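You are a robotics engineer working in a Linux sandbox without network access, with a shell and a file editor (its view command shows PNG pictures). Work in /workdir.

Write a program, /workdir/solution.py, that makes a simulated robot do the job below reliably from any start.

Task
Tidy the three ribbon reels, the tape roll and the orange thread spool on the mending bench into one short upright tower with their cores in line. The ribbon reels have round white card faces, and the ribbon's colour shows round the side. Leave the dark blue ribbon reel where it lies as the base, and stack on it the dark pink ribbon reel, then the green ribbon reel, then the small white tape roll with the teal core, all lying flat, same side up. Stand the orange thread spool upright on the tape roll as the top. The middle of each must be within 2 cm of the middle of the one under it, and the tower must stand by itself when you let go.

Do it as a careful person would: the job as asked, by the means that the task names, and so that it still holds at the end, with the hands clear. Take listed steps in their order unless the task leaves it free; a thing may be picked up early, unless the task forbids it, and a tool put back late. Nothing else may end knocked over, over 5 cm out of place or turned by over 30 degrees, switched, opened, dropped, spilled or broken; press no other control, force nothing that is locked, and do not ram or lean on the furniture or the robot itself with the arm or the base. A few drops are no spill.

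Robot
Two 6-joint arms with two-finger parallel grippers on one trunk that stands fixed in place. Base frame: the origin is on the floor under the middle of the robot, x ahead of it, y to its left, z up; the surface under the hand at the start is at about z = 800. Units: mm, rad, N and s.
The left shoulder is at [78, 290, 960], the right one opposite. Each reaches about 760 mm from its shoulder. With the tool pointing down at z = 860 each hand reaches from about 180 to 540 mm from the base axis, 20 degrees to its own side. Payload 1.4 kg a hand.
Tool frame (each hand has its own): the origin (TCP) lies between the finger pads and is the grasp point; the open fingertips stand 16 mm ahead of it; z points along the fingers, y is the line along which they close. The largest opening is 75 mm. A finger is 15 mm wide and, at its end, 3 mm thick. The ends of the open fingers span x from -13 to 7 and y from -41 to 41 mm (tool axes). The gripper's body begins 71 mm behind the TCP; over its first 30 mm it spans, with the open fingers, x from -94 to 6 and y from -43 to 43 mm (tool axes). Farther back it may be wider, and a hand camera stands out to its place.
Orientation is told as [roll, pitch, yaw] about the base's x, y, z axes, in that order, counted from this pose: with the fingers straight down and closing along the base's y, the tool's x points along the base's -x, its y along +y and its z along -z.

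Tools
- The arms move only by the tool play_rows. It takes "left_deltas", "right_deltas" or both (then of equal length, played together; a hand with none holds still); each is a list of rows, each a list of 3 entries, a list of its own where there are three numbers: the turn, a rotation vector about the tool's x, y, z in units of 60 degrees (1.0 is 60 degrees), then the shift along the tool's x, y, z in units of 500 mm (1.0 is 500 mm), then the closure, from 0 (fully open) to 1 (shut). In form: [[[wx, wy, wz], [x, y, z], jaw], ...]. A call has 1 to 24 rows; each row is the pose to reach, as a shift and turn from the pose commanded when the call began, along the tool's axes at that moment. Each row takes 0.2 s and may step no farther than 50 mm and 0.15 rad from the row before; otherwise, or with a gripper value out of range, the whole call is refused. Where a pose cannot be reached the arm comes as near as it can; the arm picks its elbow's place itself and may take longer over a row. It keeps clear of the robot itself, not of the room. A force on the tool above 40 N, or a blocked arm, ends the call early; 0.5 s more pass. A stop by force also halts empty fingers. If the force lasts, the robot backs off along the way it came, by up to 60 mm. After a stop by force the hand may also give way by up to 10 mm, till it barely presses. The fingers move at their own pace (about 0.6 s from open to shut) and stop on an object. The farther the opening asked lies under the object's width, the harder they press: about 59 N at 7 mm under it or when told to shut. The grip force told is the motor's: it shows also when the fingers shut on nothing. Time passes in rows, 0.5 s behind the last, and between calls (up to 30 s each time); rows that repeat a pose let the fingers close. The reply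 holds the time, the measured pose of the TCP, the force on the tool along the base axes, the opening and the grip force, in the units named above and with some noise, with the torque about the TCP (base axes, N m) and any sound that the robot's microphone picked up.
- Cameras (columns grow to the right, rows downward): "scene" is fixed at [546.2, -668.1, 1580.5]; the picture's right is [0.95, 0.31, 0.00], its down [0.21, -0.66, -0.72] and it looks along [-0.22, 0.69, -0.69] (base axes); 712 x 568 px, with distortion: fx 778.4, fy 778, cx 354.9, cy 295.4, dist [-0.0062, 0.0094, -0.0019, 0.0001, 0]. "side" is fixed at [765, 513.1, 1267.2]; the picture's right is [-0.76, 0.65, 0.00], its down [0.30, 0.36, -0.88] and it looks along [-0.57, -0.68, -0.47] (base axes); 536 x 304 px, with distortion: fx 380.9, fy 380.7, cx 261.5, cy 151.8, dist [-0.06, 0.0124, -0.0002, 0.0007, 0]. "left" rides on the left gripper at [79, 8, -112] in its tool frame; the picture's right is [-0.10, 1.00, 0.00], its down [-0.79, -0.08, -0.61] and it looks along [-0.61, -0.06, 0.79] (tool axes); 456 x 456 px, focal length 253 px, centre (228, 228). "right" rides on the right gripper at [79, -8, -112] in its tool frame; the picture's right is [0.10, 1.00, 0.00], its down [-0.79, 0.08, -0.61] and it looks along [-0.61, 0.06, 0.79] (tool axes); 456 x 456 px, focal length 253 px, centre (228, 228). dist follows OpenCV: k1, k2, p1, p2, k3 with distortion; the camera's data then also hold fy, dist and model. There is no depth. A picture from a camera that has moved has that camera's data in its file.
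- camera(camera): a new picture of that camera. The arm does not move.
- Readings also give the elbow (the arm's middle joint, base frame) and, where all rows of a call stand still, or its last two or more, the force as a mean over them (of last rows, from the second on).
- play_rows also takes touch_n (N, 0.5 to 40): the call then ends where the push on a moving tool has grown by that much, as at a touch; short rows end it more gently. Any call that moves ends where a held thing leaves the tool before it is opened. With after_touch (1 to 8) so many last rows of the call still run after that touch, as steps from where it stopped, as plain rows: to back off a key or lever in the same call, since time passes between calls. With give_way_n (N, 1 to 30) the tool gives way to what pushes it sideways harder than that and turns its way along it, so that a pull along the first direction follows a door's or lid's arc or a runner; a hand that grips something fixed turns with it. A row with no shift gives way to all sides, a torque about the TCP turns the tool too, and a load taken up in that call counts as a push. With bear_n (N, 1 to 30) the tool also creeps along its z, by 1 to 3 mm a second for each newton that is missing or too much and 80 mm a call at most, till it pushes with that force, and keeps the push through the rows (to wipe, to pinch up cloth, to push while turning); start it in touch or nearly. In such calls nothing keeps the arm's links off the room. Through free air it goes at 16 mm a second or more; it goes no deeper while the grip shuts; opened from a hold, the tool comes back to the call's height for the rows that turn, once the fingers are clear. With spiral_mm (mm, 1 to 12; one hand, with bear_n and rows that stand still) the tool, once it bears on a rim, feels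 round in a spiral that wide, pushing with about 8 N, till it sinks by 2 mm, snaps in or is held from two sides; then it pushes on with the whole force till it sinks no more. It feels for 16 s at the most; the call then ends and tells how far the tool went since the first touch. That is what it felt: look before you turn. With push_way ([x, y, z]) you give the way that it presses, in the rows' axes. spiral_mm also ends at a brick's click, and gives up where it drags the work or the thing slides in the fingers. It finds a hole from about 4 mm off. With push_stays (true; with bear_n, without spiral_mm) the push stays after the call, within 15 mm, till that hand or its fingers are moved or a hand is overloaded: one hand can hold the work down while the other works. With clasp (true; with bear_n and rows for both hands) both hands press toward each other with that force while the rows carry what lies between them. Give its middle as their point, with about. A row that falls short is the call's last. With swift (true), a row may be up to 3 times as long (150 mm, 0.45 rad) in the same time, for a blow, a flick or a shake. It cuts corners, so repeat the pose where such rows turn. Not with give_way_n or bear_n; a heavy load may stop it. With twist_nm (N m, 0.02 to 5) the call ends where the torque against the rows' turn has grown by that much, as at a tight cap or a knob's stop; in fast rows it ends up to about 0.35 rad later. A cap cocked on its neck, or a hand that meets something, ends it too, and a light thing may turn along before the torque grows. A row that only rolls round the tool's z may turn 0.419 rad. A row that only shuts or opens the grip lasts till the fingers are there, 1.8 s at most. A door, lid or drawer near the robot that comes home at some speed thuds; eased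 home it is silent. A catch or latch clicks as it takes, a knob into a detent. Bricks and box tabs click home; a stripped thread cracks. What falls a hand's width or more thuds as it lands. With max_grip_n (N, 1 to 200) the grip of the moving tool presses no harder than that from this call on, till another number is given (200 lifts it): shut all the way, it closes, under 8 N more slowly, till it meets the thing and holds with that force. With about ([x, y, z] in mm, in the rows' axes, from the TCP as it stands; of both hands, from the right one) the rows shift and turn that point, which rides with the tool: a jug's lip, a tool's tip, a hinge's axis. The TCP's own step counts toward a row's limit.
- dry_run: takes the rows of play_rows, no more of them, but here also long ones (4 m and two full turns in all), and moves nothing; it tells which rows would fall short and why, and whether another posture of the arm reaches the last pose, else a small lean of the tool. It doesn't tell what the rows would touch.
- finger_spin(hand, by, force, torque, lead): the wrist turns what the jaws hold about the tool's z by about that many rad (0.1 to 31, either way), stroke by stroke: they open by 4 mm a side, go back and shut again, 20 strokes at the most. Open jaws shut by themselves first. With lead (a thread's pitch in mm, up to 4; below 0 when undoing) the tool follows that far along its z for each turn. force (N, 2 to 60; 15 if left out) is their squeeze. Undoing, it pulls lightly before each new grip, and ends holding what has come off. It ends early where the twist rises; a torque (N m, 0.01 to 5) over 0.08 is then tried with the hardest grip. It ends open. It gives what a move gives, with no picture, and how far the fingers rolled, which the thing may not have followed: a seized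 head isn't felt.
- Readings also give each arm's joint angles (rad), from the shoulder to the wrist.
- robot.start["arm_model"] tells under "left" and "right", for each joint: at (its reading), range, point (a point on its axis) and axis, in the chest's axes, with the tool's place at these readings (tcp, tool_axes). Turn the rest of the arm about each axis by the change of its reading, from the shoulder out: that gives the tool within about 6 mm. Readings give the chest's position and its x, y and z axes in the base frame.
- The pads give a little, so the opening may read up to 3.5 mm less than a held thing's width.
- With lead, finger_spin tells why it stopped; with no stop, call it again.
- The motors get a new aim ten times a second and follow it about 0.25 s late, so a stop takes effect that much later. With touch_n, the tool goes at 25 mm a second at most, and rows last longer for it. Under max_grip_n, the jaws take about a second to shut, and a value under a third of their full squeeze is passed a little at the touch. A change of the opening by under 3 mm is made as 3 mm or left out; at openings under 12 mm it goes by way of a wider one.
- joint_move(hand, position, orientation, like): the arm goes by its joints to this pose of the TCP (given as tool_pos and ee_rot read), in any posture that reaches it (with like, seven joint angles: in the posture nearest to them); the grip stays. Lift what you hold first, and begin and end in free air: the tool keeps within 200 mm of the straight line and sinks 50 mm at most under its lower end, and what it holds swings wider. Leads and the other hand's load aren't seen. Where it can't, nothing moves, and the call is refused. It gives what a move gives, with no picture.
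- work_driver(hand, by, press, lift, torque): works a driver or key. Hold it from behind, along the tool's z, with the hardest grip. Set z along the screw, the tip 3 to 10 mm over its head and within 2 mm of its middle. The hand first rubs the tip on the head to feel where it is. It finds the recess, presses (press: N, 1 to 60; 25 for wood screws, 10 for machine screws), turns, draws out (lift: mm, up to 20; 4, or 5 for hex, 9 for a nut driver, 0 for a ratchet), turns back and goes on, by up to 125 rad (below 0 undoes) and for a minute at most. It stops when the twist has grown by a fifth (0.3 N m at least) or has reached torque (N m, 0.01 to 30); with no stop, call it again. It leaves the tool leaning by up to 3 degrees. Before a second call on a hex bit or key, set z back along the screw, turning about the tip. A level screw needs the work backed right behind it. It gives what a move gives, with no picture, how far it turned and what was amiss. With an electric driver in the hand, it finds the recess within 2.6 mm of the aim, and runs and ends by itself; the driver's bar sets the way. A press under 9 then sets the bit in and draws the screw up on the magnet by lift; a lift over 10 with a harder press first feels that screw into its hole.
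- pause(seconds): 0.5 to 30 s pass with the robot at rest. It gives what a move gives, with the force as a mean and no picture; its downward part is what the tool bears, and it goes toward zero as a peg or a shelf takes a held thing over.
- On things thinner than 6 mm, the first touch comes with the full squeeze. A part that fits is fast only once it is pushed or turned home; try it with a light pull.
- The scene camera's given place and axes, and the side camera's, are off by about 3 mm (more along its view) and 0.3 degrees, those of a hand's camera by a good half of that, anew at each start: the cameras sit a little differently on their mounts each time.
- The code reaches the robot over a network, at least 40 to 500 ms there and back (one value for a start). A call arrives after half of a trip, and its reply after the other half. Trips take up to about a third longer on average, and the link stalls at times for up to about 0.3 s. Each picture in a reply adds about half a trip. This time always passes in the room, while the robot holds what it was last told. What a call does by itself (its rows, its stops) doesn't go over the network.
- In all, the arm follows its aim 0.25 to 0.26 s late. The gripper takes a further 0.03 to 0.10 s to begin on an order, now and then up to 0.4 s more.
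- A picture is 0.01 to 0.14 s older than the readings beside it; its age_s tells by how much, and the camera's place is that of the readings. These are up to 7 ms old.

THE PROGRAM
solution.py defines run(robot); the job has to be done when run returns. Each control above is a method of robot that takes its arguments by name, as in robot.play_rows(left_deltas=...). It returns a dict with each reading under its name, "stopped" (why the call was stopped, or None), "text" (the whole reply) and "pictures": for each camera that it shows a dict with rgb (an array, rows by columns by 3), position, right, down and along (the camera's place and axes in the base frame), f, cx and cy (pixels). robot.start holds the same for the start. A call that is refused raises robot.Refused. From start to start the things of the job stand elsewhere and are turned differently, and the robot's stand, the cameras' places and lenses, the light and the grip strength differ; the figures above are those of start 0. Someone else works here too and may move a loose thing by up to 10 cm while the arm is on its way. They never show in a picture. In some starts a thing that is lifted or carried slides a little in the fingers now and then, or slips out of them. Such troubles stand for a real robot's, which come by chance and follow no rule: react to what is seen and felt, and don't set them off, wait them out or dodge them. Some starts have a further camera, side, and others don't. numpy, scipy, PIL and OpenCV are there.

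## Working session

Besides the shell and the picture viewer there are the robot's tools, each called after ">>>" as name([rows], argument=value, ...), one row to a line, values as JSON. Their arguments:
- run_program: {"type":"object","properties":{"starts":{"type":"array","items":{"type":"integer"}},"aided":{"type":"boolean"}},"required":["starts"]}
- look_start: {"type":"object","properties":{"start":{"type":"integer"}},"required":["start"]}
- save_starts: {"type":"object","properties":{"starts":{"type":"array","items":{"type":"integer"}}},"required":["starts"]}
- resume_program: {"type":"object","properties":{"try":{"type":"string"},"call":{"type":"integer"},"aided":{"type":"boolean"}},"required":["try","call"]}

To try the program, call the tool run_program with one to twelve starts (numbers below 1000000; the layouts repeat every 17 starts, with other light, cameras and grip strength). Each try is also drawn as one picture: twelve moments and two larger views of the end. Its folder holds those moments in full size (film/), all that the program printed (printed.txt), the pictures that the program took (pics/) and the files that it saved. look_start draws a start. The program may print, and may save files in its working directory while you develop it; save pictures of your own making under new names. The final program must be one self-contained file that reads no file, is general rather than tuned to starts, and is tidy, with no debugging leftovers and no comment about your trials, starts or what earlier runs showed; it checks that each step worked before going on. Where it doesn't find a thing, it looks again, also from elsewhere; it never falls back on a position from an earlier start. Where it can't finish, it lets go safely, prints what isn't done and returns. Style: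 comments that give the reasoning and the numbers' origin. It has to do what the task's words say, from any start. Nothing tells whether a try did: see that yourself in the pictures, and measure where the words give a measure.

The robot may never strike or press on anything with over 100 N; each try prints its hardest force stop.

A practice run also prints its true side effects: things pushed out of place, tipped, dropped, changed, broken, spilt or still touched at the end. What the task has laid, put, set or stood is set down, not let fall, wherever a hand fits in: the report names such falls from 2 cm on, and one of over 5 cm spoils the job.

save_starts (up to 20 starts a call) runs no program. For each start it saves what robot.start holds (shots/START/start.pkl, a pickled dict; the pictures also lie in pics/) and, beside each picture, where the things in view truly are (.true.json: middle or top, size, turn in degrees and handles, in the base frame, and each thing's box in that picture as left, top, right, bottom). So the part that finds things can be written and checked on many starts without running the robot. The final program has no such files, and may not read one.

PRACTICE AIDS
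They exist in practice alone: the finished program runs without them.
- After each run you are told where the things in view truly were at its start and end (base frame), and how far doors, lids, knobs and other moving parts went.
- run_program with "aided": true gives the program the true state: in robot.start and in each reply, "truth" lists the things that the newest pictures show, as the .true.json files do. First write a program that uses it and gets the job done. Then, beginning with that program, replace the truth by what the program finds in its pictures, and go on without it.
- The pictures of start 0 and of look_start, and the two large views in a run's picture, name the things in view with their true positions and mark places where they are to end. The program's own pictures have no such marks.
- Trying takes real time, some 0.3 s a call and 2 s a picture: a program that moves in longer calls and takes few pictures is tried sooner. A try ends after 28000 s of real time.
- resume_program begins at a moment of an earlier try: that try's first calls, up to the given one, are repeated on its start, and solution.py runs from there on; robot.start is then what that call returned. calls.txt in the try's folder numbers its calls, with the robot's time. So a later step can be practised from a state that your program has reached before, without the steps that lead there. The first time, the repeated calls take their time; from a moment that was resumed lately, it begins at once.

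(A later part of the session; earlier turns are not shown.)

```bash
cd /workdir && cat p4_plan.py
```

```text
# ---------------------------------------------------------------- choosing grips and ways

# ahead: how far in front of the TCP the thing's core crosses the fingers. tips: height of the
# fingertips over the thing's underside. opening: the jaws before and after the grip. leeway: how
# far off in depth and height the hand may shut. A reel is held by its upper rim, which then lies at
# the TCP; the low tape roll only reaches the fingers' ends; the spool is held just above its middle.
# The second choices, nearer the fingertips, are for things far away or close to the sewing machine.
Grip = namedtuple("Grip", "ahead tips opening leeway cost")
GRIPS = {REEL: (Grip(2.0, 4.5, FULL_OPENING, 3.2, 0), Grip(10.0, 4.5, FULL_OPENING, 2.5, 8)),
         TAPE: (Grip(11.0, 2.5, 62.0, 2.2, 0),),
         SPOOL: (Grip(0.0, 16.0, 56.0, 4.5, 0), Grip(8.0, 20.0, 46.0, 2.8, 6))}
# Firm for things of a few grams, yet gentle on card.
GRIP_FORCE = 12.0
# Heights over the final pose from which the hand first looks before a grip and a set-down.
LOOK_HEIGHT, OFFER_HEIGHT = 65.0, 35.0
# The hand leans outward: that lengthens its reach, keeps the gripper's body off the sewing
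# machine and shows the camera the ribbon. Beyond 55 degrees the camera would touch the bench.
TILTS = np.radians(np.arange(10, 56, 5))
# A spool that has fallen over is taken from above, so that the hand is nearly level once it stands.
RIGHTING_TILTS = np.radians(np.arange(50, 91, 5))
# The least room that the hand must have beside everything that it is not to touch.
LEAST_ROOM = 4.0
# A second transfer is worth it where the direct one leaves only about 6 mm of room.
RELAY_COST = 14.0

# A hold is the thing as it sits in the fingers: a body in tool axes.
# A stance is the hand's turn about the thing's core, and how much farther out it leans than the hold asks.
Stance = namedtuple("Stance", "cost yaw lean")
Plan = namedtuple("Plan", "cost arm grip hold stance")


def planned_hold(shape, grip, tilt):
    axes = hand_turn(0.0, tilt)
    tip_drop = -(axes @ [FINGER_NEAR_EDGE, 0, FINGER_SECTIONS[0, 0]])[2]
    foot = grip.ahead * axes[:, 2] * [1, 1, 0] - (grip.tips + tip_drop) * UP
    return Body(shape, axes.T @ foot, axes.T @ UP)


def hand_pose(hold, body, yaw, lean, height=0.0):
    """The hand's pose at which the hold coincides with body, or a pose that much higher on the way in."""
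    axes = (turn(swing(UP, body.axis)) @ turn(yaw * UP) @ turn([0.0, -lean, 0.0])
            @ turn(swing(FINGERS_DOWN @ hold.axis, UP)) @ FINGERS_DOWN)
    return raised(body.foot - axes @ hold.foot, axes, height), axes


def reachable_pose(arm, hold, body, stance, height=0.0):
    """As hand_pose, leaning out by a few degrees more where the arm turns out to be too short."""
    for extra in np.radians(np.arange(6)):
        pose = hand_pose(hold, body, stance.yaw, stance.lean + extra, height)
        if arm.spare(*pose) >= 0:
            break
    return pose


def raised(place, axes, height):
    """Up, and a little back, since the reach shrinks with height."""
    return place + approach_frame(axes) @ [-0.35 * height, 0, height]


def room(points, obstacles, wall):
    """Least distance from points to the obstacles and the sewing machine."""
    # The machine's bed is 46 mm high; above it only knobs come within 10 mm of its front.
    least = np.min(wall + 10 * (points[:, 2] > BENCH_Z + 55) - points[:, 0])
    for body in obstacles:
        centre, (radius, half) = middle(body), extent(body)
        aside = np.linalg.norm(points[:, :2] - centre[:2], axis=1) - radius
        above = points[:, 2] - centre[2] - half
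        gaps = np.hypot(np.maximum(aside, 0), np.maximum(above, 0)) + np.minimum(np.maximum(aside, above), 0)
        least = min(least, gaps.min())
    return least


def hidden_share(body, eyes, obstacles):
    """The largest share of a body's rims that the obstacles hide from any of the eyes."""
    if not obstacles:
        return 0.0
    rim = body.shape.radius * ring(12) @ turn(swing(UP, body.axis)).T
    points = np.vstack([body.foot + rim, top(body) + rim])
    return max(np.any([behind(other, hull(other.shape), eye, points, 3.0) for other in obstacles], axis=0).mean()
               for eye in eyes)


def best_stance(arm, hold, opening, body, height, obstacles, wall, lean=0.0):
    """The best turn of the hand about a body's core for coming down on it; None if there is none."""
    hand = hand_points(opening, arm.camera)
    bearing = arm.bearing(body.foot)
    best = None
    for yaw in bearing + np.radians(sorted(range(-90, 91, 10) if is_upright(body) else range(-180, 180, 10), key=abs)):
        place, axes = hand_pose(hold, body, yaw, lean)
        cost = 3 * np.linalg.norm(swing(turn(bearing * UP)[:, 1], axes[:, 1])) ** 2
        if (best and cost >= best.cost) or abs(axes[2, 1]) > 0.5:
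            continue
        points = hand @ axes.T
        stops = np.linspace(place, raised(place, axes, height), 4)
        spare = min(arm.spare(stop, axes) for stop in stops[[0, -1]])
        if spare < 0 or place[2] + points[:, 2].min() < BENCH_Z + 1:
            continue
        body_over_bench = place[2] + points[hand[:, 2] < -40, 2].min() - BENCH_Z
        gap = min(body_over_bench, room(np.vstack(stops[:, None] + points), obstacles, wall))
        hidden = hidden_share(body, stops + axes @ arm.camera, obstacles)
        if gap < LEAST_ROOM or hidden > 0.5:
            continue
        cost += max(0, 22 - gap) ** 2 / 20 + max(0, 22 - spare) ** 2 / 40 + 40 * hidden ** 2
        cost += 10 * sum(np.linalg.norm(place - p) < 25 and angle_between(axes, r) < 0.3 for p, r in arm.shunned)
        if best is None or cost < best.cost:
            best = Stance(cost, yaw, lean)
    return best


def stances(arms, body, height, obstacles, wall, tilts=None):
    """The best stance for every arm, grip and tilt that has one."""
    if tilts is None:
        tilts = TILTS if body.axis[2] > 0.7 else RIGHTING_TILTS
    found = {(arm, grip, tilt): best_stance(arm, planned_hold(body.shape, grip, tilt), grip.opening,
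                                            body, height, obstacles, wall)
             for arm in arms for grip in GRIPS[body.shape] for tilt in tilts}
    return {key: stance for key, stance in found.items() if stance}


def best_plan(shape, picks, places):
    """The cheapest hold that suits both ends. The thing stays level in it; being round, it may be turned."""
    return min((Plan(stance.cost + places[arm, grip, tilt].cost + grip.cost + 12 * (tilt - np.radians(25)) ** 2,
                     arm, grip, planned_hold(shape, grip, tilt), stance)
                for (arm, grip, tilt), stance in picks.items() if (arm, grip, tilt) in places),
               key=lambda plan: plan.cost, default=None)


def grip_cost(arms, body, obstacles, wall):
    return min((stance.cost + grip.cost for (_, grip, _), stance
                in stances(arms, body, LOOK_HEIGHT, obstacles, wall).items()), default=np.inf)


def next_move(arms, bench):
    """The thing to take next, and whether it may go straight onto the tower."""
    tower = bench.tower()
    wanted = ORDER[len(tower)]
    for name in tower[-1:] + [wanted]:
        if bench.uppermost(name) != name:
            return bench.uppermost(name), bench.uppermost(name) == wanted
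    # The growing tower may hem a later thing in: that is moved into the open while it can be.
    for name in [name for name in ORDER[max(len(tower), 1):] if name in bench.at]:
        body = bench.at[name]
        if len(bench.pile(name)) > 1:
            continue
        under, _, later = bench.foreseen(name)
        cost = grip_cost(arms, body, under + later, bench.wall)
        bearable = 8 + (grip_cost(arms, body, under[:1], bench.wall) if cost > 8 else 0)
        if cost <= bearable:
            continue
        neighbours = sorted((other for other in bench.at if other not in (name, ORDER[0])),
                            key=lambda other: apart(bench.at[other].foot, body.foot))
        for count in range(len(neighbours) + 1):
            if grip_cost(arms, body, bench.others(name, *neighbours[:count]), bench.wall) <= bearable:
                first = bench.uppermost(neighbours[0] if count else name)
                return first, first == wanted
    return wanted, bool(tower)


def plan_move(arms, bench, name, may_stack):
    """How to take a thing, and the spot on the bench where it must be set down first, if any."""
    body = bench.at[name]
    beside = bench.others(*(bench.pile(name) if is_upright(body) else [name]))
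    picks = stances(arms, body, LOOK_HEIGHT, beside, bench.wall)
    under, target, later = bench.foreseen(name)
    places = stances(arms, target, OFFER_HEIGHT, later, bench.wall, np.union1d(TILTS, RIGHTING_TILTS))
    direct = best_plan(body.shape, picks, places) if may_stack else None
    best = (direct.cost, direct, None) if direct else (np.inf, None, None)
    # A relay can do no better than the easiest grip and the easiest set-down.
    least = RELAY_COST + sum(min((stance.cost + key[1].cost for key, stance in ends.items()), default=np.inf)
                             for ends in (picks, places))
    for spot in sorted(bench.free_spots(body.shape), key=lambda spot: apart(spot.foot, body.foot)):
        if best[0] <= least + 4:
            break
        stops = stances(arms, spot, LOOK_HEIGHT, bench.others(name) + under, bench.wall)
        first, second = best_plan(body.shape, picks, stops), best_plan(body.shape, stops, places)
        if first and second and RELAY_COST + first.cost + second.cost < best[0]:
            best = (RELAY_COST + first.cost + second.cost, first, spot)
    return best[1:]


def way(arm, goal, goal_axes, load, obstacles, wall):
    """Poses from where the hand is to goal, rising only as far as needed to pass over things.

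    load is what the hand holds, in tool axes, or None. A load is carried low, so that it takes
    no harm should it slip; the empty hand stays above anything that may be put in its way.
    """
    start, start_axes = arm.place, arm.axes
    points = hand_points(arm.opening, arm.camera)
    floor, margin = (20.0, 20.0) if load else (SPOOL.height + 10, 25.0)
    if load:
        rim = load.shape.radius * ring(16) @ turn(swing(UP, load.axis)).T
        points = np.vstack([points, load.foot, load.foot + rim, top(load) + rim])
    places, turns = map(np.array, zip((start, start_axes), *steps_to((start, start_axes), (goal, goal_axes), 15, 0.08)))
    for place, axes in zip(places, turns):
        offsets = points @ axes.T
        lowest = BENCH_Z + floor - offsets[:, 2].min()
        place[2] = lowest if load else max(place[2], lowest)
        for body in obstacles:
            centre, (radius, half) = middle(body), extent(body)
            over = np.linalg.norm((place + offsets - centre)[:, :2], axis=1) < radius + margin
            if over.any():
                place[2] = max(place[2], centre[2] + half + margin - offsets[over, 2].min())
    places[[0, -1], 2] = np.maximum(places[[0, -1], 2], [start[2], goal[2]])
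    # Climb and sink at 45 degrees at most, so that the trailing arm cuts no corner.
    steps_between = np.abs(np.subtract.outer(range(len(places)), range(len(places))))
    places[:, 2] = np.max(places[:, 2] - 15 * steps_between, axis=1)
    for place, axes in zip(places, turns):
        inward = unit((arm.base - place) * [1, 1, 0])
        while apart(place, arm.base) > 350 and min(arm.spare(place, axes),
                                                   room(place + points @ axes.T, [], wall)) < 0:
            place += 3 * inward
    return list(zip(places, turns)) + [(goal, goal_axes)]
```

```bash
cd /workdir && cat p5_task.py
```

```text
# ---------------------------------------------------------------- the job

class Setback(Exception):
    """A step did not work out; the job looks at the bench again and goes on from what it sees."""


def note(*words):
    print(*[np.round(w, 1) if isinstance(w, (np.ndarray, float)) else w for w in words])


@contextmanager
def shunning(arm, pose):
    """Remember a pose at which a step fails, so that the next plan prefers another."""
    try:
        yield
    except (Setback, Halted):
        arm.shunned.append(pose)
        raise


class Load:
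    """A thing in the fingers."""

    def __init__(self, name, plan, hold, source, spot):
        self.name, self.arm, self.grip, self.hold = name, plan.arm, plan.grip, hold
        self.source, self.stance = source, plan.stance
        # Where on the bench it is to be set down; None where it goes onto the tower.
        self.spot = spot
        self.setbacks = 0

    @property
    def body(self):
        return self.arm.from_tool(self.hold)

    @property
    def is_held(self):
        return self.arm.jaw == 1 and self.arm.opening > 8


class Job:
    # Four transfers take eight steps; the rest is for relays and for mending what goes wrong.
    MOST_STEPS = 30
    # Where a hand goes to look for what the fixed cameras do not show: all over the bench's free part.
    LOOKOUTS = ((380.0, 120.0), (380.0, -120.0), (260.0, 130.0), (260.0, -130.0), (480.0, 200.0), (480.0, -200.0))

    def __init__(self, robot):
        self.robot = robot
        self.arms = [Arm(robot, hand) for hand in ("left", "right")]
        views = {name: View(robot.start["pictures"][name])
                 for name in ("scene", "side") if name in robot.start["pictures"]}
        self.bench = Bench(list(views.values()))
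        self.bench.survey(views.values(), ORDER)
        # The fixed cameras' places, moved so that they agree on the things.
        self.eyes = {name: view.eye - self.bench.camera_error(view) for name, view in views.items()}
        self.lookouts = deque(self.LOOKOUTS)
        self.load = None
        # Whether anything may have happened to the things since they were last seen.
        self.shaken = False
        self.troubles = (Setback, Halted, robot.Refused)

    # ---- getting about

    def travel(self, arm, goal, axes):
        hold = self.load.hold if self.load and self.load.arm is arm else None
        arm.follow(way(arm, goal, axes, hold, self.bench.others(), self.bench.wall), 18.0 if hold else 30.0)

    def rise(self, arm, height):
        arm.go(raised(arm.place, arm.axes, height), arm.axes)

    def park(self, *arms):
        """Beside the work and above everything, out of the other arm's and the cameras' way."""
        for arm in arms:
            if not arm.parked:
                place = np.array([290.0, 440.0 * arm.side, BENCH_Z + 170])
                self.travel(arm, place, hand_turn(arm.bearing(place), np.radians(10)))
                arm.renew_aim()
                arm.parked = True

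    def clear_for(self, arm):
        self.park(*(other for other in self.arms if other is not arm))

    # ---- looking

    def views(self, *hand_views):
        """The given views and then the fixed cameras', each taken only when it is asked for."""
        fixed = (View(self.robot.camera(camera=name)["pictures"][name], eye) for name, eye in self.eyes.items())
        for view in chain(hand_views, fixed):
            view.carried = [self.load.body] if self.load else []
            yield view

    def survey(self, names):
        """Make sure of where things are, looking from ever more places; return those not seen."""
        lost = self.bench.survey(self.views(), names)
        if lost:
            note("  hidden", lost)
            self.park(*self.arms)
            lost = self.bench.survey(self.views(), lost, may_have_fallen=True)
        for x, y in self.lookouts:
            if lost:
                note("  lookout", x, y, lost)
                arm = self.arms[y < 0]
                self.clear_for(arm)
                self.travel(arm, np.array([x, y, BENCH_Z + 150]), hand_turn(0.0, np.radians(10)))
                lost = self.bench.survey([arm.look()], lost, may_have_fallen=True)
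        note("survey", {n[:5]: np.round(b.foot).astype(int).tolist() for n, b in self.bench.at.items()}, lost)
        return lost

    def glance(self, names, *hand_views):
        """Look whether loose things have been moved meanwhile. What the arm hides is taken to have stayed."""
        before, tower = dict(self.bench.at), self.bench.tower()
        names = [name for name in names if name not in tower or len(tower) == 1]
        self.bench.survey(self.views(*hand_views), names)
        return [name for name in names if apart(before[name].foot, self.bench.at[name].foot) > 15]

    def neighbours(self, name):
        return self.bench.others(name) + ([self.load.body] if self.load else [])

    def see(self, arm, view, name, first=False):
        """Fit a resting thing in a hand picture and correct the arm's pose by it; return the corrected view."""
        body, others = self.bench.at[name], self.neighbours(name)
        stacked = len(self.bench.pile(name)) > 1
        # At first the errors of the arm and the fixed camera add up to nearly 30 mm and some degrees.
        # Later looks know just where to expect the thing, but the hand's shadow dims its edges.
        doubt = (28, (15, 15, 5 if stacked else 15), 0.06) if first else (8, 4.0, 0.003)
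        found = locate(view, body, others, *doubt, name if stacked else None)
        note("  see", name, "off", found.body.foot - body.foot, "lean", np.degrees(swing(found.body.axis, body.axis)), "sup", round(found.support * 100), found.count)
        if (found.support < (GOOD_SUPPORT if first else FAIR_SUPPORT) or found.count < 20
                or (stacked and abs(found.body.foot[2] - body.foot[2]) > 13)):
            if name not in self.bench.tower():
                # It is searched for afresh, as a fixed camera might keep to a false sighting.
                del self.bench.at[name]
            raise Setback(f"the {name} is not where it was")
        truly = ribbon_name(view, found.body, others)
        if truly not in (None, name) and truly in self.bench.at:
            # The close view knows better than the fixed cameras did.
            self.bench.at[name], self.bench.at[truly] = self.bench.at[truly], body
            raise Setback(f"what was taken for the {name} is the {truly}")
        arm.correct(found.body, body)
        return arm.view(view.picture)

    def see_load(self, just_gripped=False):
        """Take a picture and look whether the held thing has slid or turned in the fingers.

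        White on white leaves a fit loose, so each freer explanation has to be clearly better.
        """
        load, arm = self.load, self.load.arm
        if not load.is_held:
            raise Setback(f"the {load.name} is not in the fingers")
        view, guess, others = arm.look(), load.body, self.bench.others()
        kept = fit(view, guess, 2.0 if just_gripped else 0.05, 0.002, others, 2.0)
        best = kept
        for lean, pivots, gain in ((0.002, [0], 0.12), (0.2, [-0.35, 0, 0.35], 0.17)):
            if best.support > 0.8:
                break
            guesses = []
            for pivot, slide, creep in product(pivots, (0, 7, 14), (-5, 0, 5)):
                axis = turn(pivot * arm.axes[:, 1]) @ guess.axis
                centre = middle(guess) + approach_frame(arm.axes) @ [creep, 0, -slide]
                guesses.append(Body(guess.shape, centre - axis * guess.shape.height / 2, axis))
            found = max((fit(view, body, 5.0, lean, others, 4.0) for body in guesses), key=lambda f: f.support)
            if found.support > max(best.support + gain, GOOD_SUPPORT):
                best = found
        note("  held off", best.body.foot - guess.foot, "lean", np.degrees(swing(best.body.axis, UP)), "sup", round(kept.support * 100), round(best.support * 100), best.count, "w", arm.opening)
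        if best.support < FAIR_SUPPORT and load.spot is None:
            load.spot = load.source
            raise Setback(f"the {load.name} does not sit well in the fingers")
        if best is not kept or just_gripped:
            load.hold = arm.to_tool(best.body)
        return view

    def measure(self, view, name, span):
        """Note where a stacked thing stands, from a hand picture whose pose is known; tell whether it showed."""
        body = self.bench.at[name]
        found = locate(view, body, self.neighbours(name), span, (8, 8, 1.5), 0.01, name)
        note("  measure", name, found.body.foot - body.foot, "sup", round(found.support * 100), found.count)
        # Of the tape roll, white on white, little more than its core may show.
        if found.support < GOOD_SUPPORT or found.count < (10 if body.shape is TAPE else 20):
            return False
        self.bench.at[name] = standing_on(body.foot[2], found.body)
        return True

    def take_bearings(self, arm, view, name):
        """Correct the arm's pose at a first look at a thing; return the corrected view and what to steer by.

        That is the highest reel in its pile: a reel shows the most edges, and its ribbon tells which it is.
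        """
        pile = self.bench.pile(name) if is_upright(self.bench.at[name]) else []
        mark = next((member for member in pile if member in REELS), name)
        view = self.see(arm, view, mark, first=True)
        if mark != name and not self.measure(view, name, 12):
            raise Setback(f"the {name} is not where it was")
        return view, mark

    # ---- picking up

    def fetch(self):
        """Pick up the next thing of the tower, or whatever lies in the way."""
        name, may_stack = next_move(self.arms, self.bench)
        plan, spot = plan_move(self.arms, self.bench, name, may_stack)
        if plan is None and SHAPES[name] is SPOOL and not is_upright(self.bench.at[name]):
            # The wrist cannot roll half round, but a spool stands as well on its other end.
            self.bench.at[name] = end_for_end(self.bench.at[name])
            plan, spot = plan_move(self.arms, self.bench, name, may_stack)
        if plan is None:
            raise Setback(f"no hand can bring the {name} to its place")
        arm, grip, body = plan.arm, plan.grip, self.bench.at[name]
        note("PLAN", name, arm.hand, "cost", float(plan.cost), "tilt", np.degrees(np.arccos(-plan.hold.axis[2])), "grip", grip.ahead, "spot", spot and spot.foot)
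        self.clear_for(arm)
        arm.forget_half()
        arm.jaw = 1 - grip.opening / FULL_OPENING

        def pose(height=0.0):
            return reachable_pose(arm, plan.hold, self.bench.at[name], plan.stance, height)

        with shunning(arm, pose()):
            self.travel(arm, *pose(LOOK_HEIGHT))
            expected = arm.place
            view, mark = self.take_bearings(arm, arm.look(), name)
            # A large correction may as well mean that the thing itself has been moved.
            moved = self.glance([name]) if apart(expected, arm.place) > 15 else []
            moved = moved or self.glance([other for other in self.bench.at if other != name], view)
            if moved:
                raise Setback(f"the {moved[0]} has been moved")
            # Line up with the fingertips just over the thing, where a sideways step still harms nothing.
            # Of the 4 mm that a reel leaves each finger, a third may be used up there, and 3 mm below.
            self.steer(arm, mark, partial(pose, 2 * extent(body)[1] - grip.tips + 12), (4.0, 1.3, 6.0))
            self.steer(arm, mark, pose, (grip.leeway, 3.0, grip.leeway))

        # The fingers will push the thing to the middle between them.
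        hold = arm.to_tool(self.bench.at.pop(name))
        hold.foot[1] -= middle(hold)[1]
        self.load = Load(name, plan, hold, body, spot)
        arm.set_jaws(0.0, max_grip_n=GRIP_FORCE)
        self.rise(arm, 25.0)
        self.glance(list(self.bench.at), self.see_load(just_gripped=True))

    def steer(self, arm, name, pose, leeway):
        """Bring the hand to pose() by what its camera shows of a resting thing."""
        arm.go(*pose())
        for tries_left in range(5, -1, -1):
            self.see(arm, self.see_load() if self.load else arm.look(), name)
            note("   miss", arm.miss(pose()[0]))
            # Friction may make the hand hunt round its goal; the leeway has a margin of half again.
            if arm.settle(*pose(), np.multiply(leeway, 1.0 if tries_left > 2 else 1.5)):
                return
        raise Setback(f"the hand did not get into place at the {name}")

    # ---- setting down

    def stance_at(self, target, leave_out, most_lean):
        """A stance for setting the load down; let go while leaning a little, it settles by itself."""
        load = self.load
        for lean in sorted(np.radians(np.arange(-most_lean, most_lean + 1, 4)), key=abs):
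            stance = best_stance(load.arm, load.hold, load.grip.opening, target, OFFER_HEIGHT,
                                 self.bench.others(*leave_out), self.bench.wall, lean)
            if stance:
                return stance
        return None

    def offer(self, target, stance, height):
        """The hand's pose with the load's lowest edge that high over target."""
        load = self.load
        axes = reachable_pose(load.arm, load.hold, target, stance, height)[1]
        dip = target.shape.radius * np.linalg.norm(np.cross(axes @ load.hold.axis, target.axis))
        return reachable_pose(load.arm, load.hold, target._replace(foot=target.foot + dip * UP), stance, height)

    def deliver(self):
        """Stand the held thing on the tower if that is its turn and can be done, else on the bench."""
        load, tower = self.load, self.bench.tower()
        if (load.spot is None and load.setbacks < 3 and tower and ORDER[len(tower)] == load.name
                and self.bench.uppermost(tower[-1]) == tower[-1]):
            stance = self.stance_at(self.tower_top(), tower, 4)
            if stance:
                with shunning(load.arm, self.offer(self.tower_top(), stance, 0.0)):
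                    return self.stack(tower, stance)
        near = (load.spot or load.source).foot
        spots = sorted(self.bench.free_spots(load.hold.shape), key=lambda spot: apart(spot.foot, near))
        # A spool topples from 30 degrees on, and sooner as it rocks; the flat things cannot.
        for most_lean, spot in product((4, 12) if load.hold.shape is SPOOL else (4, 32), spots):
            stance = self.stance_at(spot, (), most_lean)
            if stance:
                return self.set_aside(spot, stance)
        # What the hand has come from, it can go back to.
        return self.set_aside(load.source, load.stance)

    def tower_top(self):
        return Body(self.load.hold.shape, top(self.bench.at[self.bench.tower()[-1]]), UP)

    def stack(self, tower, stance):
        arm, name = self.load.arm, self.load.name
        arm.forget_half()
        self.travel(arm, *self.offer(self.tower_top(), stance, OFFER_HEIGHT))
        _, mark = self.take_bearings(arm, self.see_load(), tower[-1])
        if self.bench.tower() != tower:
            raise Setback(f"the {tower[-1]} is out of line")
        # Line up while still clear of the tower: a sideways step in touch would drag it along.
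        target = self.tower_top()
        self.steer(arm, mark, partial(self.offer, target, stance, 12.0), (2.5, 2.0, 5.0))
        self.set_down(target, stance, 0.0)
        if not self.measure(arm.look(), name, 14):
            raise Setback(f"the {name} is not where it was put")

    def set_aside(self, spot, stance):
        self.travel(self.load.arm, *self.offer(spot, stance, 20.0))
        self.see_load()
        # Nothing shows the bench's height here, so the soft arm aims a little below it.
        self.set_down(spot, stance, 2.0)

    def set_down(self, target, stance, press):
        load, arm = self.load, self.load.arm
        pose = partial(self.offer, target._replace(foot=target.foot - press * UP), stance, 0.0)
        arm.go(*pose())
        self.see_load()
        for _ in range(2):
            note("   down", arm.miss(pose()[0]))
            gap = arm.miss(pose()[0])[2] - press
            if gap > 2.5:
                arm.go(arm.place - gap * UP, arm.axes)
        self.bench.at[load.name] = standing_on(target.foot[2], load.body)
        arm.set_jaws(load.grip.opening)
        self.load = None
        self.rise(arm, target.shape.height + 15)

    # ---- the whole

    def regroup(self):
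        """After a setback: get clear of the things and look at all of them again."""
        # A look that has misled once would do so again from the same place.
        self.lookouts.rotate(-1)
        load = self.load
        if load and load.arm.jaw == 1:
            # This also gives the fingers time to shut, if the thing has left them.
            self.rise(load.arm, 15.0)
        if load and load.is_held:
            load.setbacks += 1
            if self.bench.survey(self.views(load.arm.look()), [name for name in ORDER if name != load.name]):
                load.setbacks += 1
        else:
            self.withdraw()

    def withdraw(self):
        self.load = None
        for arm in self.arms:
            if not arm.parked:
                self.rise(arm, 45.0)
        self.park(*self.arms)

    def step(self):
        """Pick up or set down one thing; tell whether there is more that can be done."""
        if self.shaken:
            self.regroup()
        if self.load:
            self.shaken = False
            self.deliver()
            return True
        tower = self.bench.tower()
        if tower == ORDER:
            # Only with the hands away does it show whether the tower stands by itself.
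            self.park(*self.arms)
        lost = self.survey([name for name in ORDER if self.shaken or tower == ORDER or name not in tower])
        self.shaken = False
        for name in lost:
            self.bench.at.pop(name, None)
        tower = self.bench.tower()
        if tower == ORDER or ORDER[len(tower)] in lost:
            return False
        self.fetch()
        return True

    def build(self):
        """Work until the tower stands or nothing more helps, and end with the hands empty and away."""
        for arm in self.arms:
            arm.renew_aim()
        for _ in range(self.MOST_STEPS):
            try:
                if not self.step():
                    break
            except self.troubles as trouble:
                print("Setback:", trouble)
                self.shaken = True
        for _ in range(3):
            with suppress(*self.troubles):
                if self.load and self.load.is_held:
                    self.load.spot = self.load.source
                    self.deliver()
                return self.withdraw()


def run(robot):
    job = Job(robot)
    job.build()
    undone = ORDER[len(job.bench.tower()):]
    print("Not done: " + ", ".join(undone) + " not in the tower." if undone else "The tower stands.")
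```

```bash
cd /workdir && cat p0_head.py p2_arm.py
```

```text
"""Stack three ribbon reels, a tape roll and a thread spool into one tower.

The fixed cameras say roughly where each thing is. The arms read their own pose
some millimetres and several degrees wrong, while a reel leaves the open fingers
only 4 mm a side, so every grip and every set-down is steered by the hand's own
camera: the known outline of the thing is fitted to the picture, which gives its
place and the true vertical as seen from the fingers. Units: mm, rad, N.
"""
from collections import deque, namedtuple
from contextlib import contextmanager, suppress
from functools import partial
from itertools import chain, permutations, product

import cv2
import numpy as np
from scipy.spatial.transform import Rotation

# ---------------------------------------------------------------- the hand's shape

FULL_OPENING = 75.0
FINGERS_DOWN = np.diag([-1.0, 1.0, -1.0])
# Sections through a finger, triangulated from hand pictures at two openings:
# tool z, the x of the edge far from the camera, thickness. The near edge is straight.
FINGER_SECTIONS = np.array([(16, -6, 3.5), (10, -12, 4.5), (-2, -21, 6), (-18, -35, 10),
                            (-32, -51, 16), (-44, -66, 21), (-59, -94, 25), (-68, -94, 25)])
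FINGER_NEAR_EDGE = 6.5
# The finger's outline as the hand camera sees it, from the pad's far edge over the
# tip to the back: tool x, distance out from the pad, tool z.
FINGER_OUTLINE = np.array([(-27.9, 0, -9.8), (-21.1, 0, -1.8), (-13.5, 0, 5.6), (-10.1, 0, 9.9),
                           (-5.8, 0, 13.2), (-1.0, 0, 15.5), (5.4, 0.2, 16.0), (5.4, 3.0, 16.0),
                           (6.3, 4.4, 8.4), (6.4, 5.2, 3.3), (6.3, 6.6, -4.9), (6.5, 8.6, -12.9),
                           (6.6, 11.0, -20.2), (6.5, 16.0, -32.5), (6.5, 20.9, -43.2)])


def hand_turn(yaw, tilt):
    """The tool's axes with the fingers leaning out from the vertical toward yaw, closing level."""
    return turn(yaw * UP) @ turn([0.0, -tilt, 0.0]) @ FINGERS_DOWN


def approach_frame(axes):
    """Columns: ahead, across the fingers, and upward between them."""
    ahead = unit(np.cross(axes[:, 1], UP))
    return np.column_stack([ahead, axes[:, 1], np.cross(ahead, axes[:, 1])])


def finger_points(opening, side):
    return np.array([(x, side * (opening / 2 + y), z) for z, far, thick in FINGER_SECTIONS
                     for x in np.linspace(far, FINGER_NEAR_EDGE, 2 + int(-far / 16)) for y in (0, thick)])


def hand_points(opening, camera):
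    """Points on the surface of the fingers, gripper, wrist motor and camera, in tool axes."""
    body = [(x, y, z) for x in np.linspace(-94, 6, 6) for y in np.linspace(-50, 50, 6) for z in (-71, -101)]
    motor = [(x, y, z) for x in (-80, -120) for y in (-35, 0, 35) for z in (-134, -200)]
    housing = camera + [6, 0, -8] + 18 * np.vstack([ring(8), ring(8)[:, ::-1], ring(8)[:, [0, 2, 1]]])
    stalk = np.linspace([-10, 0, -140], camera, 7)
    return np.vstack([finger_points(opening, -1), finger_points(opening, 1), body, motor, housing, stalk])


class HandView(View):
    """A hand camera's picture, part of which the hand itself takes up."""

    by_hand = True

    def __init__(self, picture, place, axes, opening, camera, camera_axes):
        super().__init__(picture, place + axes @ camera, axes @ camera_axes)
        self.picture, self.place, self.across, self.opening = picture, place, axes[:, 1], opening
        fingers = np.zeros(self.rgb.shape[:2], np.uint8)
        for side in (-1, 1):
            corners = self.project(place + finger_points(opening, side) @ axes.T)
            cv2.fillConvexPoly(fingers, cv2.convexHull(np.round(corners).astype(np.int32)), 1)
        self.fingers = cv2.dilate(fingers, np.ones((5, 5), np.uint8))
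        # The rack that drives the fingers crosses the picture from this row on.
        self.rack = self.project(place + axes @ [FINGER_NEAR_EDGE, 0, -55])[1]

    def shows(self, points, others=()):
        column, row = np.clip(self.project(points), 0, np.array(self.fingers.shape[::-1]) - 1).astype(int).T
        # The camera sits between the fingers, so they hide nothing that lies between them.
        outside = np.abs((points - self.place) @ self.across) > self.opening / 2 + 1
        return super().shows(points, others) & (row <= self.rack) & ~(outside & (self.fingers[row, column] > 0))


# ---------------------------------------------------------------- one arm

class Halted(Exception):
    """A move ended early: the hand met something or lost what it held."""


class Arm:
    """Moves one hand in true poses, as far as its camera has shown the readings' error."""

    # How far each joint stays behind its aim before friction lets it follow (rad),
    # from comparing readings with commands.
    PLAY = np.array([3.5, 9.5, 8.5, 7.0, 2.5, 5.0]) * 1e-3
    # The elbow keeps this much bend, as near the stretched arm the hand goes astray.
    LEAST_BEND, MOST_BEND = 0.34, 2.6
    # The wrist's pitch joint meets its stop at 1.78 rad between forearm and hand.
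    MOST_PITCH = 1.72

    def __init__(self, robot, hand):
        self.robot, self.hand = robot, hand
        start = robot.start
        model = start["arm_model"][hand]
        at, axis = np.array(model["point"]), np.array(model["axis"])
        wrist = at[6] + axis[6] * ((at[5] - at[6]) @ axis[6])
        self.base = np.array(start["chest position"]) + [at[0, 0], at[0, 1], at[1, 2]]
        self.shoulder_out = apart(at[0], at[1])
        self.upper, self.fore, self.link = np.linalg.norm(
            np.diff([at[1], at[3], at[4], wrist], axis=0), axis=1)
        self.wrist = np.array(model["tool_axes"]) @ (wrist - model["tcp"])
        self.side = np.sign(self.base[1])

        self.shift, self.skew = np.zeros(3), np.eye(3)
        self.take(start)
        self.aim = self.reading
        self.jaw = 0.0
        self.parked = False
        # Poses at which a grip or a set-down has failed.
        self.shunned = []
        picture = start["pictures"].get(hand) or self.picture()
        place, axes = self.reading
        self.camera = axes.T @ (picture["position"] - place)
        self.camera_axes = axes.T @ np.column_stack([picture[k] for k in ("right", "down", "along")])
        self.calibrated = self.calibrate(picture)

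    # ---- readings

    def take(self, reply):
        self.reading = (np.array(reply[self.hand + "_tool_pos"]),
                        Rotation.from_euler("xyz", reply[self.hand + "_ee_rot"]).as_matrix() @ FINGERS_DOWN)
        self.opening = reply[self.hand + "_grip_width"]

    @property
    def place(self):
        return self.reading[0] + self.shift

    @property
    def axes(self):
        return self.reading[1] @ self.skew

    def correct(self, seen, truly):
        """Learn the readings' error from how the hand camera has seen a body."""
        level = turn(swing(seen.axis, truly.axis))
        self.shift = truly.foot - level @ (seen.foot - self.place) - self.reading[0]
        self.skew = self.reading[1].T @ level @ self.axes

    def forget_half(self):
        """Before a long way: the error changes with the posture, so half of the old one is the best guess."""
        self.shift[:2] /= 2

    def to_tool(self, body):
        return Body(body.shape, self.axes.T @ (body.foot - self.place), self.axes.T @ body.axis)

    def from_tool(self, body):
        return Body(body.shape, self.place + self.axes @ body.foot, self.axes @ body.axis)

    # ---- kinematics: a swivel, three pitch joints, then a sideways and a rolling wrist joint

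    def joints(self, place, axes):
        """Joint angles for a pose, or as near as allowed, and the stretch left (mm); negative if out of reach."""
        wrist = place + axes @ self.wrist - self.base
        swivel = np.arctan2(wrist[1], wrist[0])
        pitch, sideways, roll = Rotation.from_matrix(
            turn(-swivel * UP) @ axes @ FINGERS_DOWN).as_euler("YXZ")
        out = np.hypot(wrist[0], wrist[1]) + self.link * np.sin(pitch) - self.shoulder_out
        high = wrist[2] + self.link * np.cos(pitch)
        span = np.hypot(out, high)
        cosine = (span ** 2 - self.upper ** 2 - self.fore ** 2) / (2 * self.upper * self.fore)
        bend = np.arccos(np.clip(cosine, -1, np.cos(0.9 * self.LEAST_BEND)))
        lift = np.arctan2(high, out) + np.arctan2(self.fore * np.sin(bend),
                                                  self.upper + self.fore * np.cos(bend))
        flex = lift - bend + pitch + np.pi / 2
        spare = (self.upper + self.fore) * np.cos(self.LEAST_BEND / 2) - span
        if bend > self.MOST_BEND or flex > self.MOST_PITCH or abs(roll) > 1.9:
            spare = min(spare, -1.0)
        return np.array([swivel, lift, bend, flex, sideways, roll]), spare

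    def pose(self, joints):
        swivel, lift, bend, flex, sideways, roll = joints
        slopes = lift - np.array([0.0, bend, bend + flex])
        lengths = np.array([self.upper, self.fore, self.link])
        wrist = turn(swivel * UP) @ [self.shoulder_out + lengths @ np.cos(slopes), 0, lengths @ np.sin(slopes)]
        axes = turn(swivel * UP) @ Rotation.from_euler(
            "YXZ", [-slopes[2] - np.pi / 2, sideways, roll]).as_matrix() @ FINGERS_DOWN
        return self.base + wrist - axes @ self.wrist, axes

    def as_read(self, place, axes):
        return place - self.shift, axes @ self.skew.T

    def spare(self, place, axes):
        return self.joints(*self.as_read(place, axes))[1]

    def bearing(self, place):
        return np.arctan2(place[1] - self.base[1], place[0] - self.base[0])

    # ---- moving

    def play(self, aims, **options):
        """Send aims as rows, each relative to the aim that stood when its call began."""
        aims = [aim for pair in zip([self.aim] + aims, aims) for aim in steps_to(*pair, 45.0, 0.14)]
        for first in range(0, len(aims), 24):
            place, axes = self.aim
            batch = aims[first:first + 24]
            rows = [[(turn_vector(axes.T @ r) / np.radians(60)).tolist(),
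                     (axes.T @ (p - place) / 500).tolist(), self.jaw] for p, r in batch]
            reply = self.robot.play_rows(**{self.hand + "_deltas": rows}, **options)
            self.take(reply)
            self.aim = self.reading if reply["stopped"] else batch[-1]
            if reply["stopped"]:
                raise Halted(reply["stopped"])

    def follow(self, path, step):
        """Go through true poses in straight lines, at most step mm a row, aiming past the friction."""
        self.parked = False
        poses = [self.reading]
        for pose in path:
            # Even a tiny move takes a few rows: joints that reverse at a jerk overshoot.
            poses += steps_to(poses[-1], self.as_read(*pose), step, 0.09, 4 // len(path))
        angles = np.array([self.joints(*pose)[0] for pose in poses])
        lag = self.joints(*self.aim)[0] - angles[0]
        # Friction grows with reach, so a joint that trails beyond its usual play keeps that lead
        # through a short move; but no more than twice the play, so a blocked hand does not push hard.
        lead = np.clip(lag, -2 * self.PLAY, 2 * self.PLAY) * (len(path) == 1)
        aims = []
        for before, now in zip(angles, angles[1:]):
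            lag = np.clip(lag + 5 * (now - before), np.minimum(lead, -self.PLAY), np.maximum(lead, self.PLAY))
            aims.append(self.pose(now + lag))
        self.play(aims + aims[-1:])

    def go(self, place, axes):
        self.follow([(place, axes)], 6.0)

    def miss(self, place):
        """How far the hand is beyond place: ahead, across the fingers and upward."""
        return (self.place - place) @ approach_frame(self.axes)

    def settle(self, place, axes, leeway):
        """Tell whether the hand is within leeway of place; if not, mend only what is off.

        Each needless reversal of a joint would add an error of its own.
        """
        miss = self.miss(place)
        if np.all(np.abs(miss) <= leeway):
            return True
        near_enough = angle_between(axes, self.axes) < 0.025 and self.spare(place, self.axes) > 0
        mend = miss * (np.abs(miss) > 0.6 * np.asarray(leeway))
        self.go(self.place - approach_frame(self.axes) @ mend, self.axes if near_enough else axes)
        return False

    def set_jaws(self, opening, **options):
        self.jaw = float(1 - opening / FULL_OPENING)
        self.play([self.aim] * 4, **options)

    def renew_aim(self):
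        """In free air: command an outright pose, as after a stop the aim is known only roughly."""
        place, axes = self.reading
        angles = Rotation.from_matrix(axes @ FINGERS_DOWN).as_euler("xyz")
        try:
            self.take(self.robot.joint_move(hand=self.hand, position=place.tolist(), orientation=angles.tolist()))
            self.aim = (place, axes)
        except self.robot.Refused:
            pass

    # ---- the hand's camera

    def picture(self):
        return self.robot.camera(camera=self.hand)["pictures"][self.hand]

    def calibrate(self, picture):
        """Find where the camera truly sits from the fingers' outlines; tell whether they were clear."""
        starts, ends = FINGER_OUTLINE[:-1], FINGER_OUTLINE[1:]
        points = np.vstack([starts + (ends - starts) * part for part in (0.2, 0.4, 0.6, 0.8)])
        points = points + [0, self.opening / 2, 0]
        directions = np.tile(ends - starts, (4, 1))
        sides = np.repeat([1, -1], len(points))[:, None]
        points, directions = (np.vstack([a, a * [1, -1, 1]]) for a in (points, directions))
        view = View(picture, self.camera.copy(), self.camera_axes)
        for reach in (8.0, 6.0, 4.0, 3.0, 2.0, 2.0):
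            pixels = view.project(points)
            normals = (view.project(points + 0.01 * directions) - pixels)[:, ::-1] * [1, -1] * sides
            normals /= np.linalg.norm(normals, axis=1, keepdims=True)
            offsets, contrasts = edge_offsets(view, pixels, normals, DARK, reach)
            slopes, step = -pixel_gradients(view, points, normals), np.zeros(3)
            for _ in range(4):
                weights = (contrasts > 0.2) / (1 + ((offsets - slopes @ step) / (0.5 * reach)) ** 2) ** 2
                step = np.linalg.solve(slopes.T * weights @ slopes + 0.1 * np.eye(3), slopes.T @ (weights * offsets))
            view.eye += step
        if np.mean((np.abs(offsets) < 1.0) & (contrasts > 0.2)) < 0.7:
            return False
        self.camera = view.eye
        return True

    def view(self, picture):
        return HandView(picture, self.place, self.axes, self.opening, self.camera, self.camera_axes)

    def look(self):
        picture = self.picture()
        if not self.calibrated and self.jaw < 0.5:
            self.calibrated = self.calibrate(picture)
        return self.view(picture)
```

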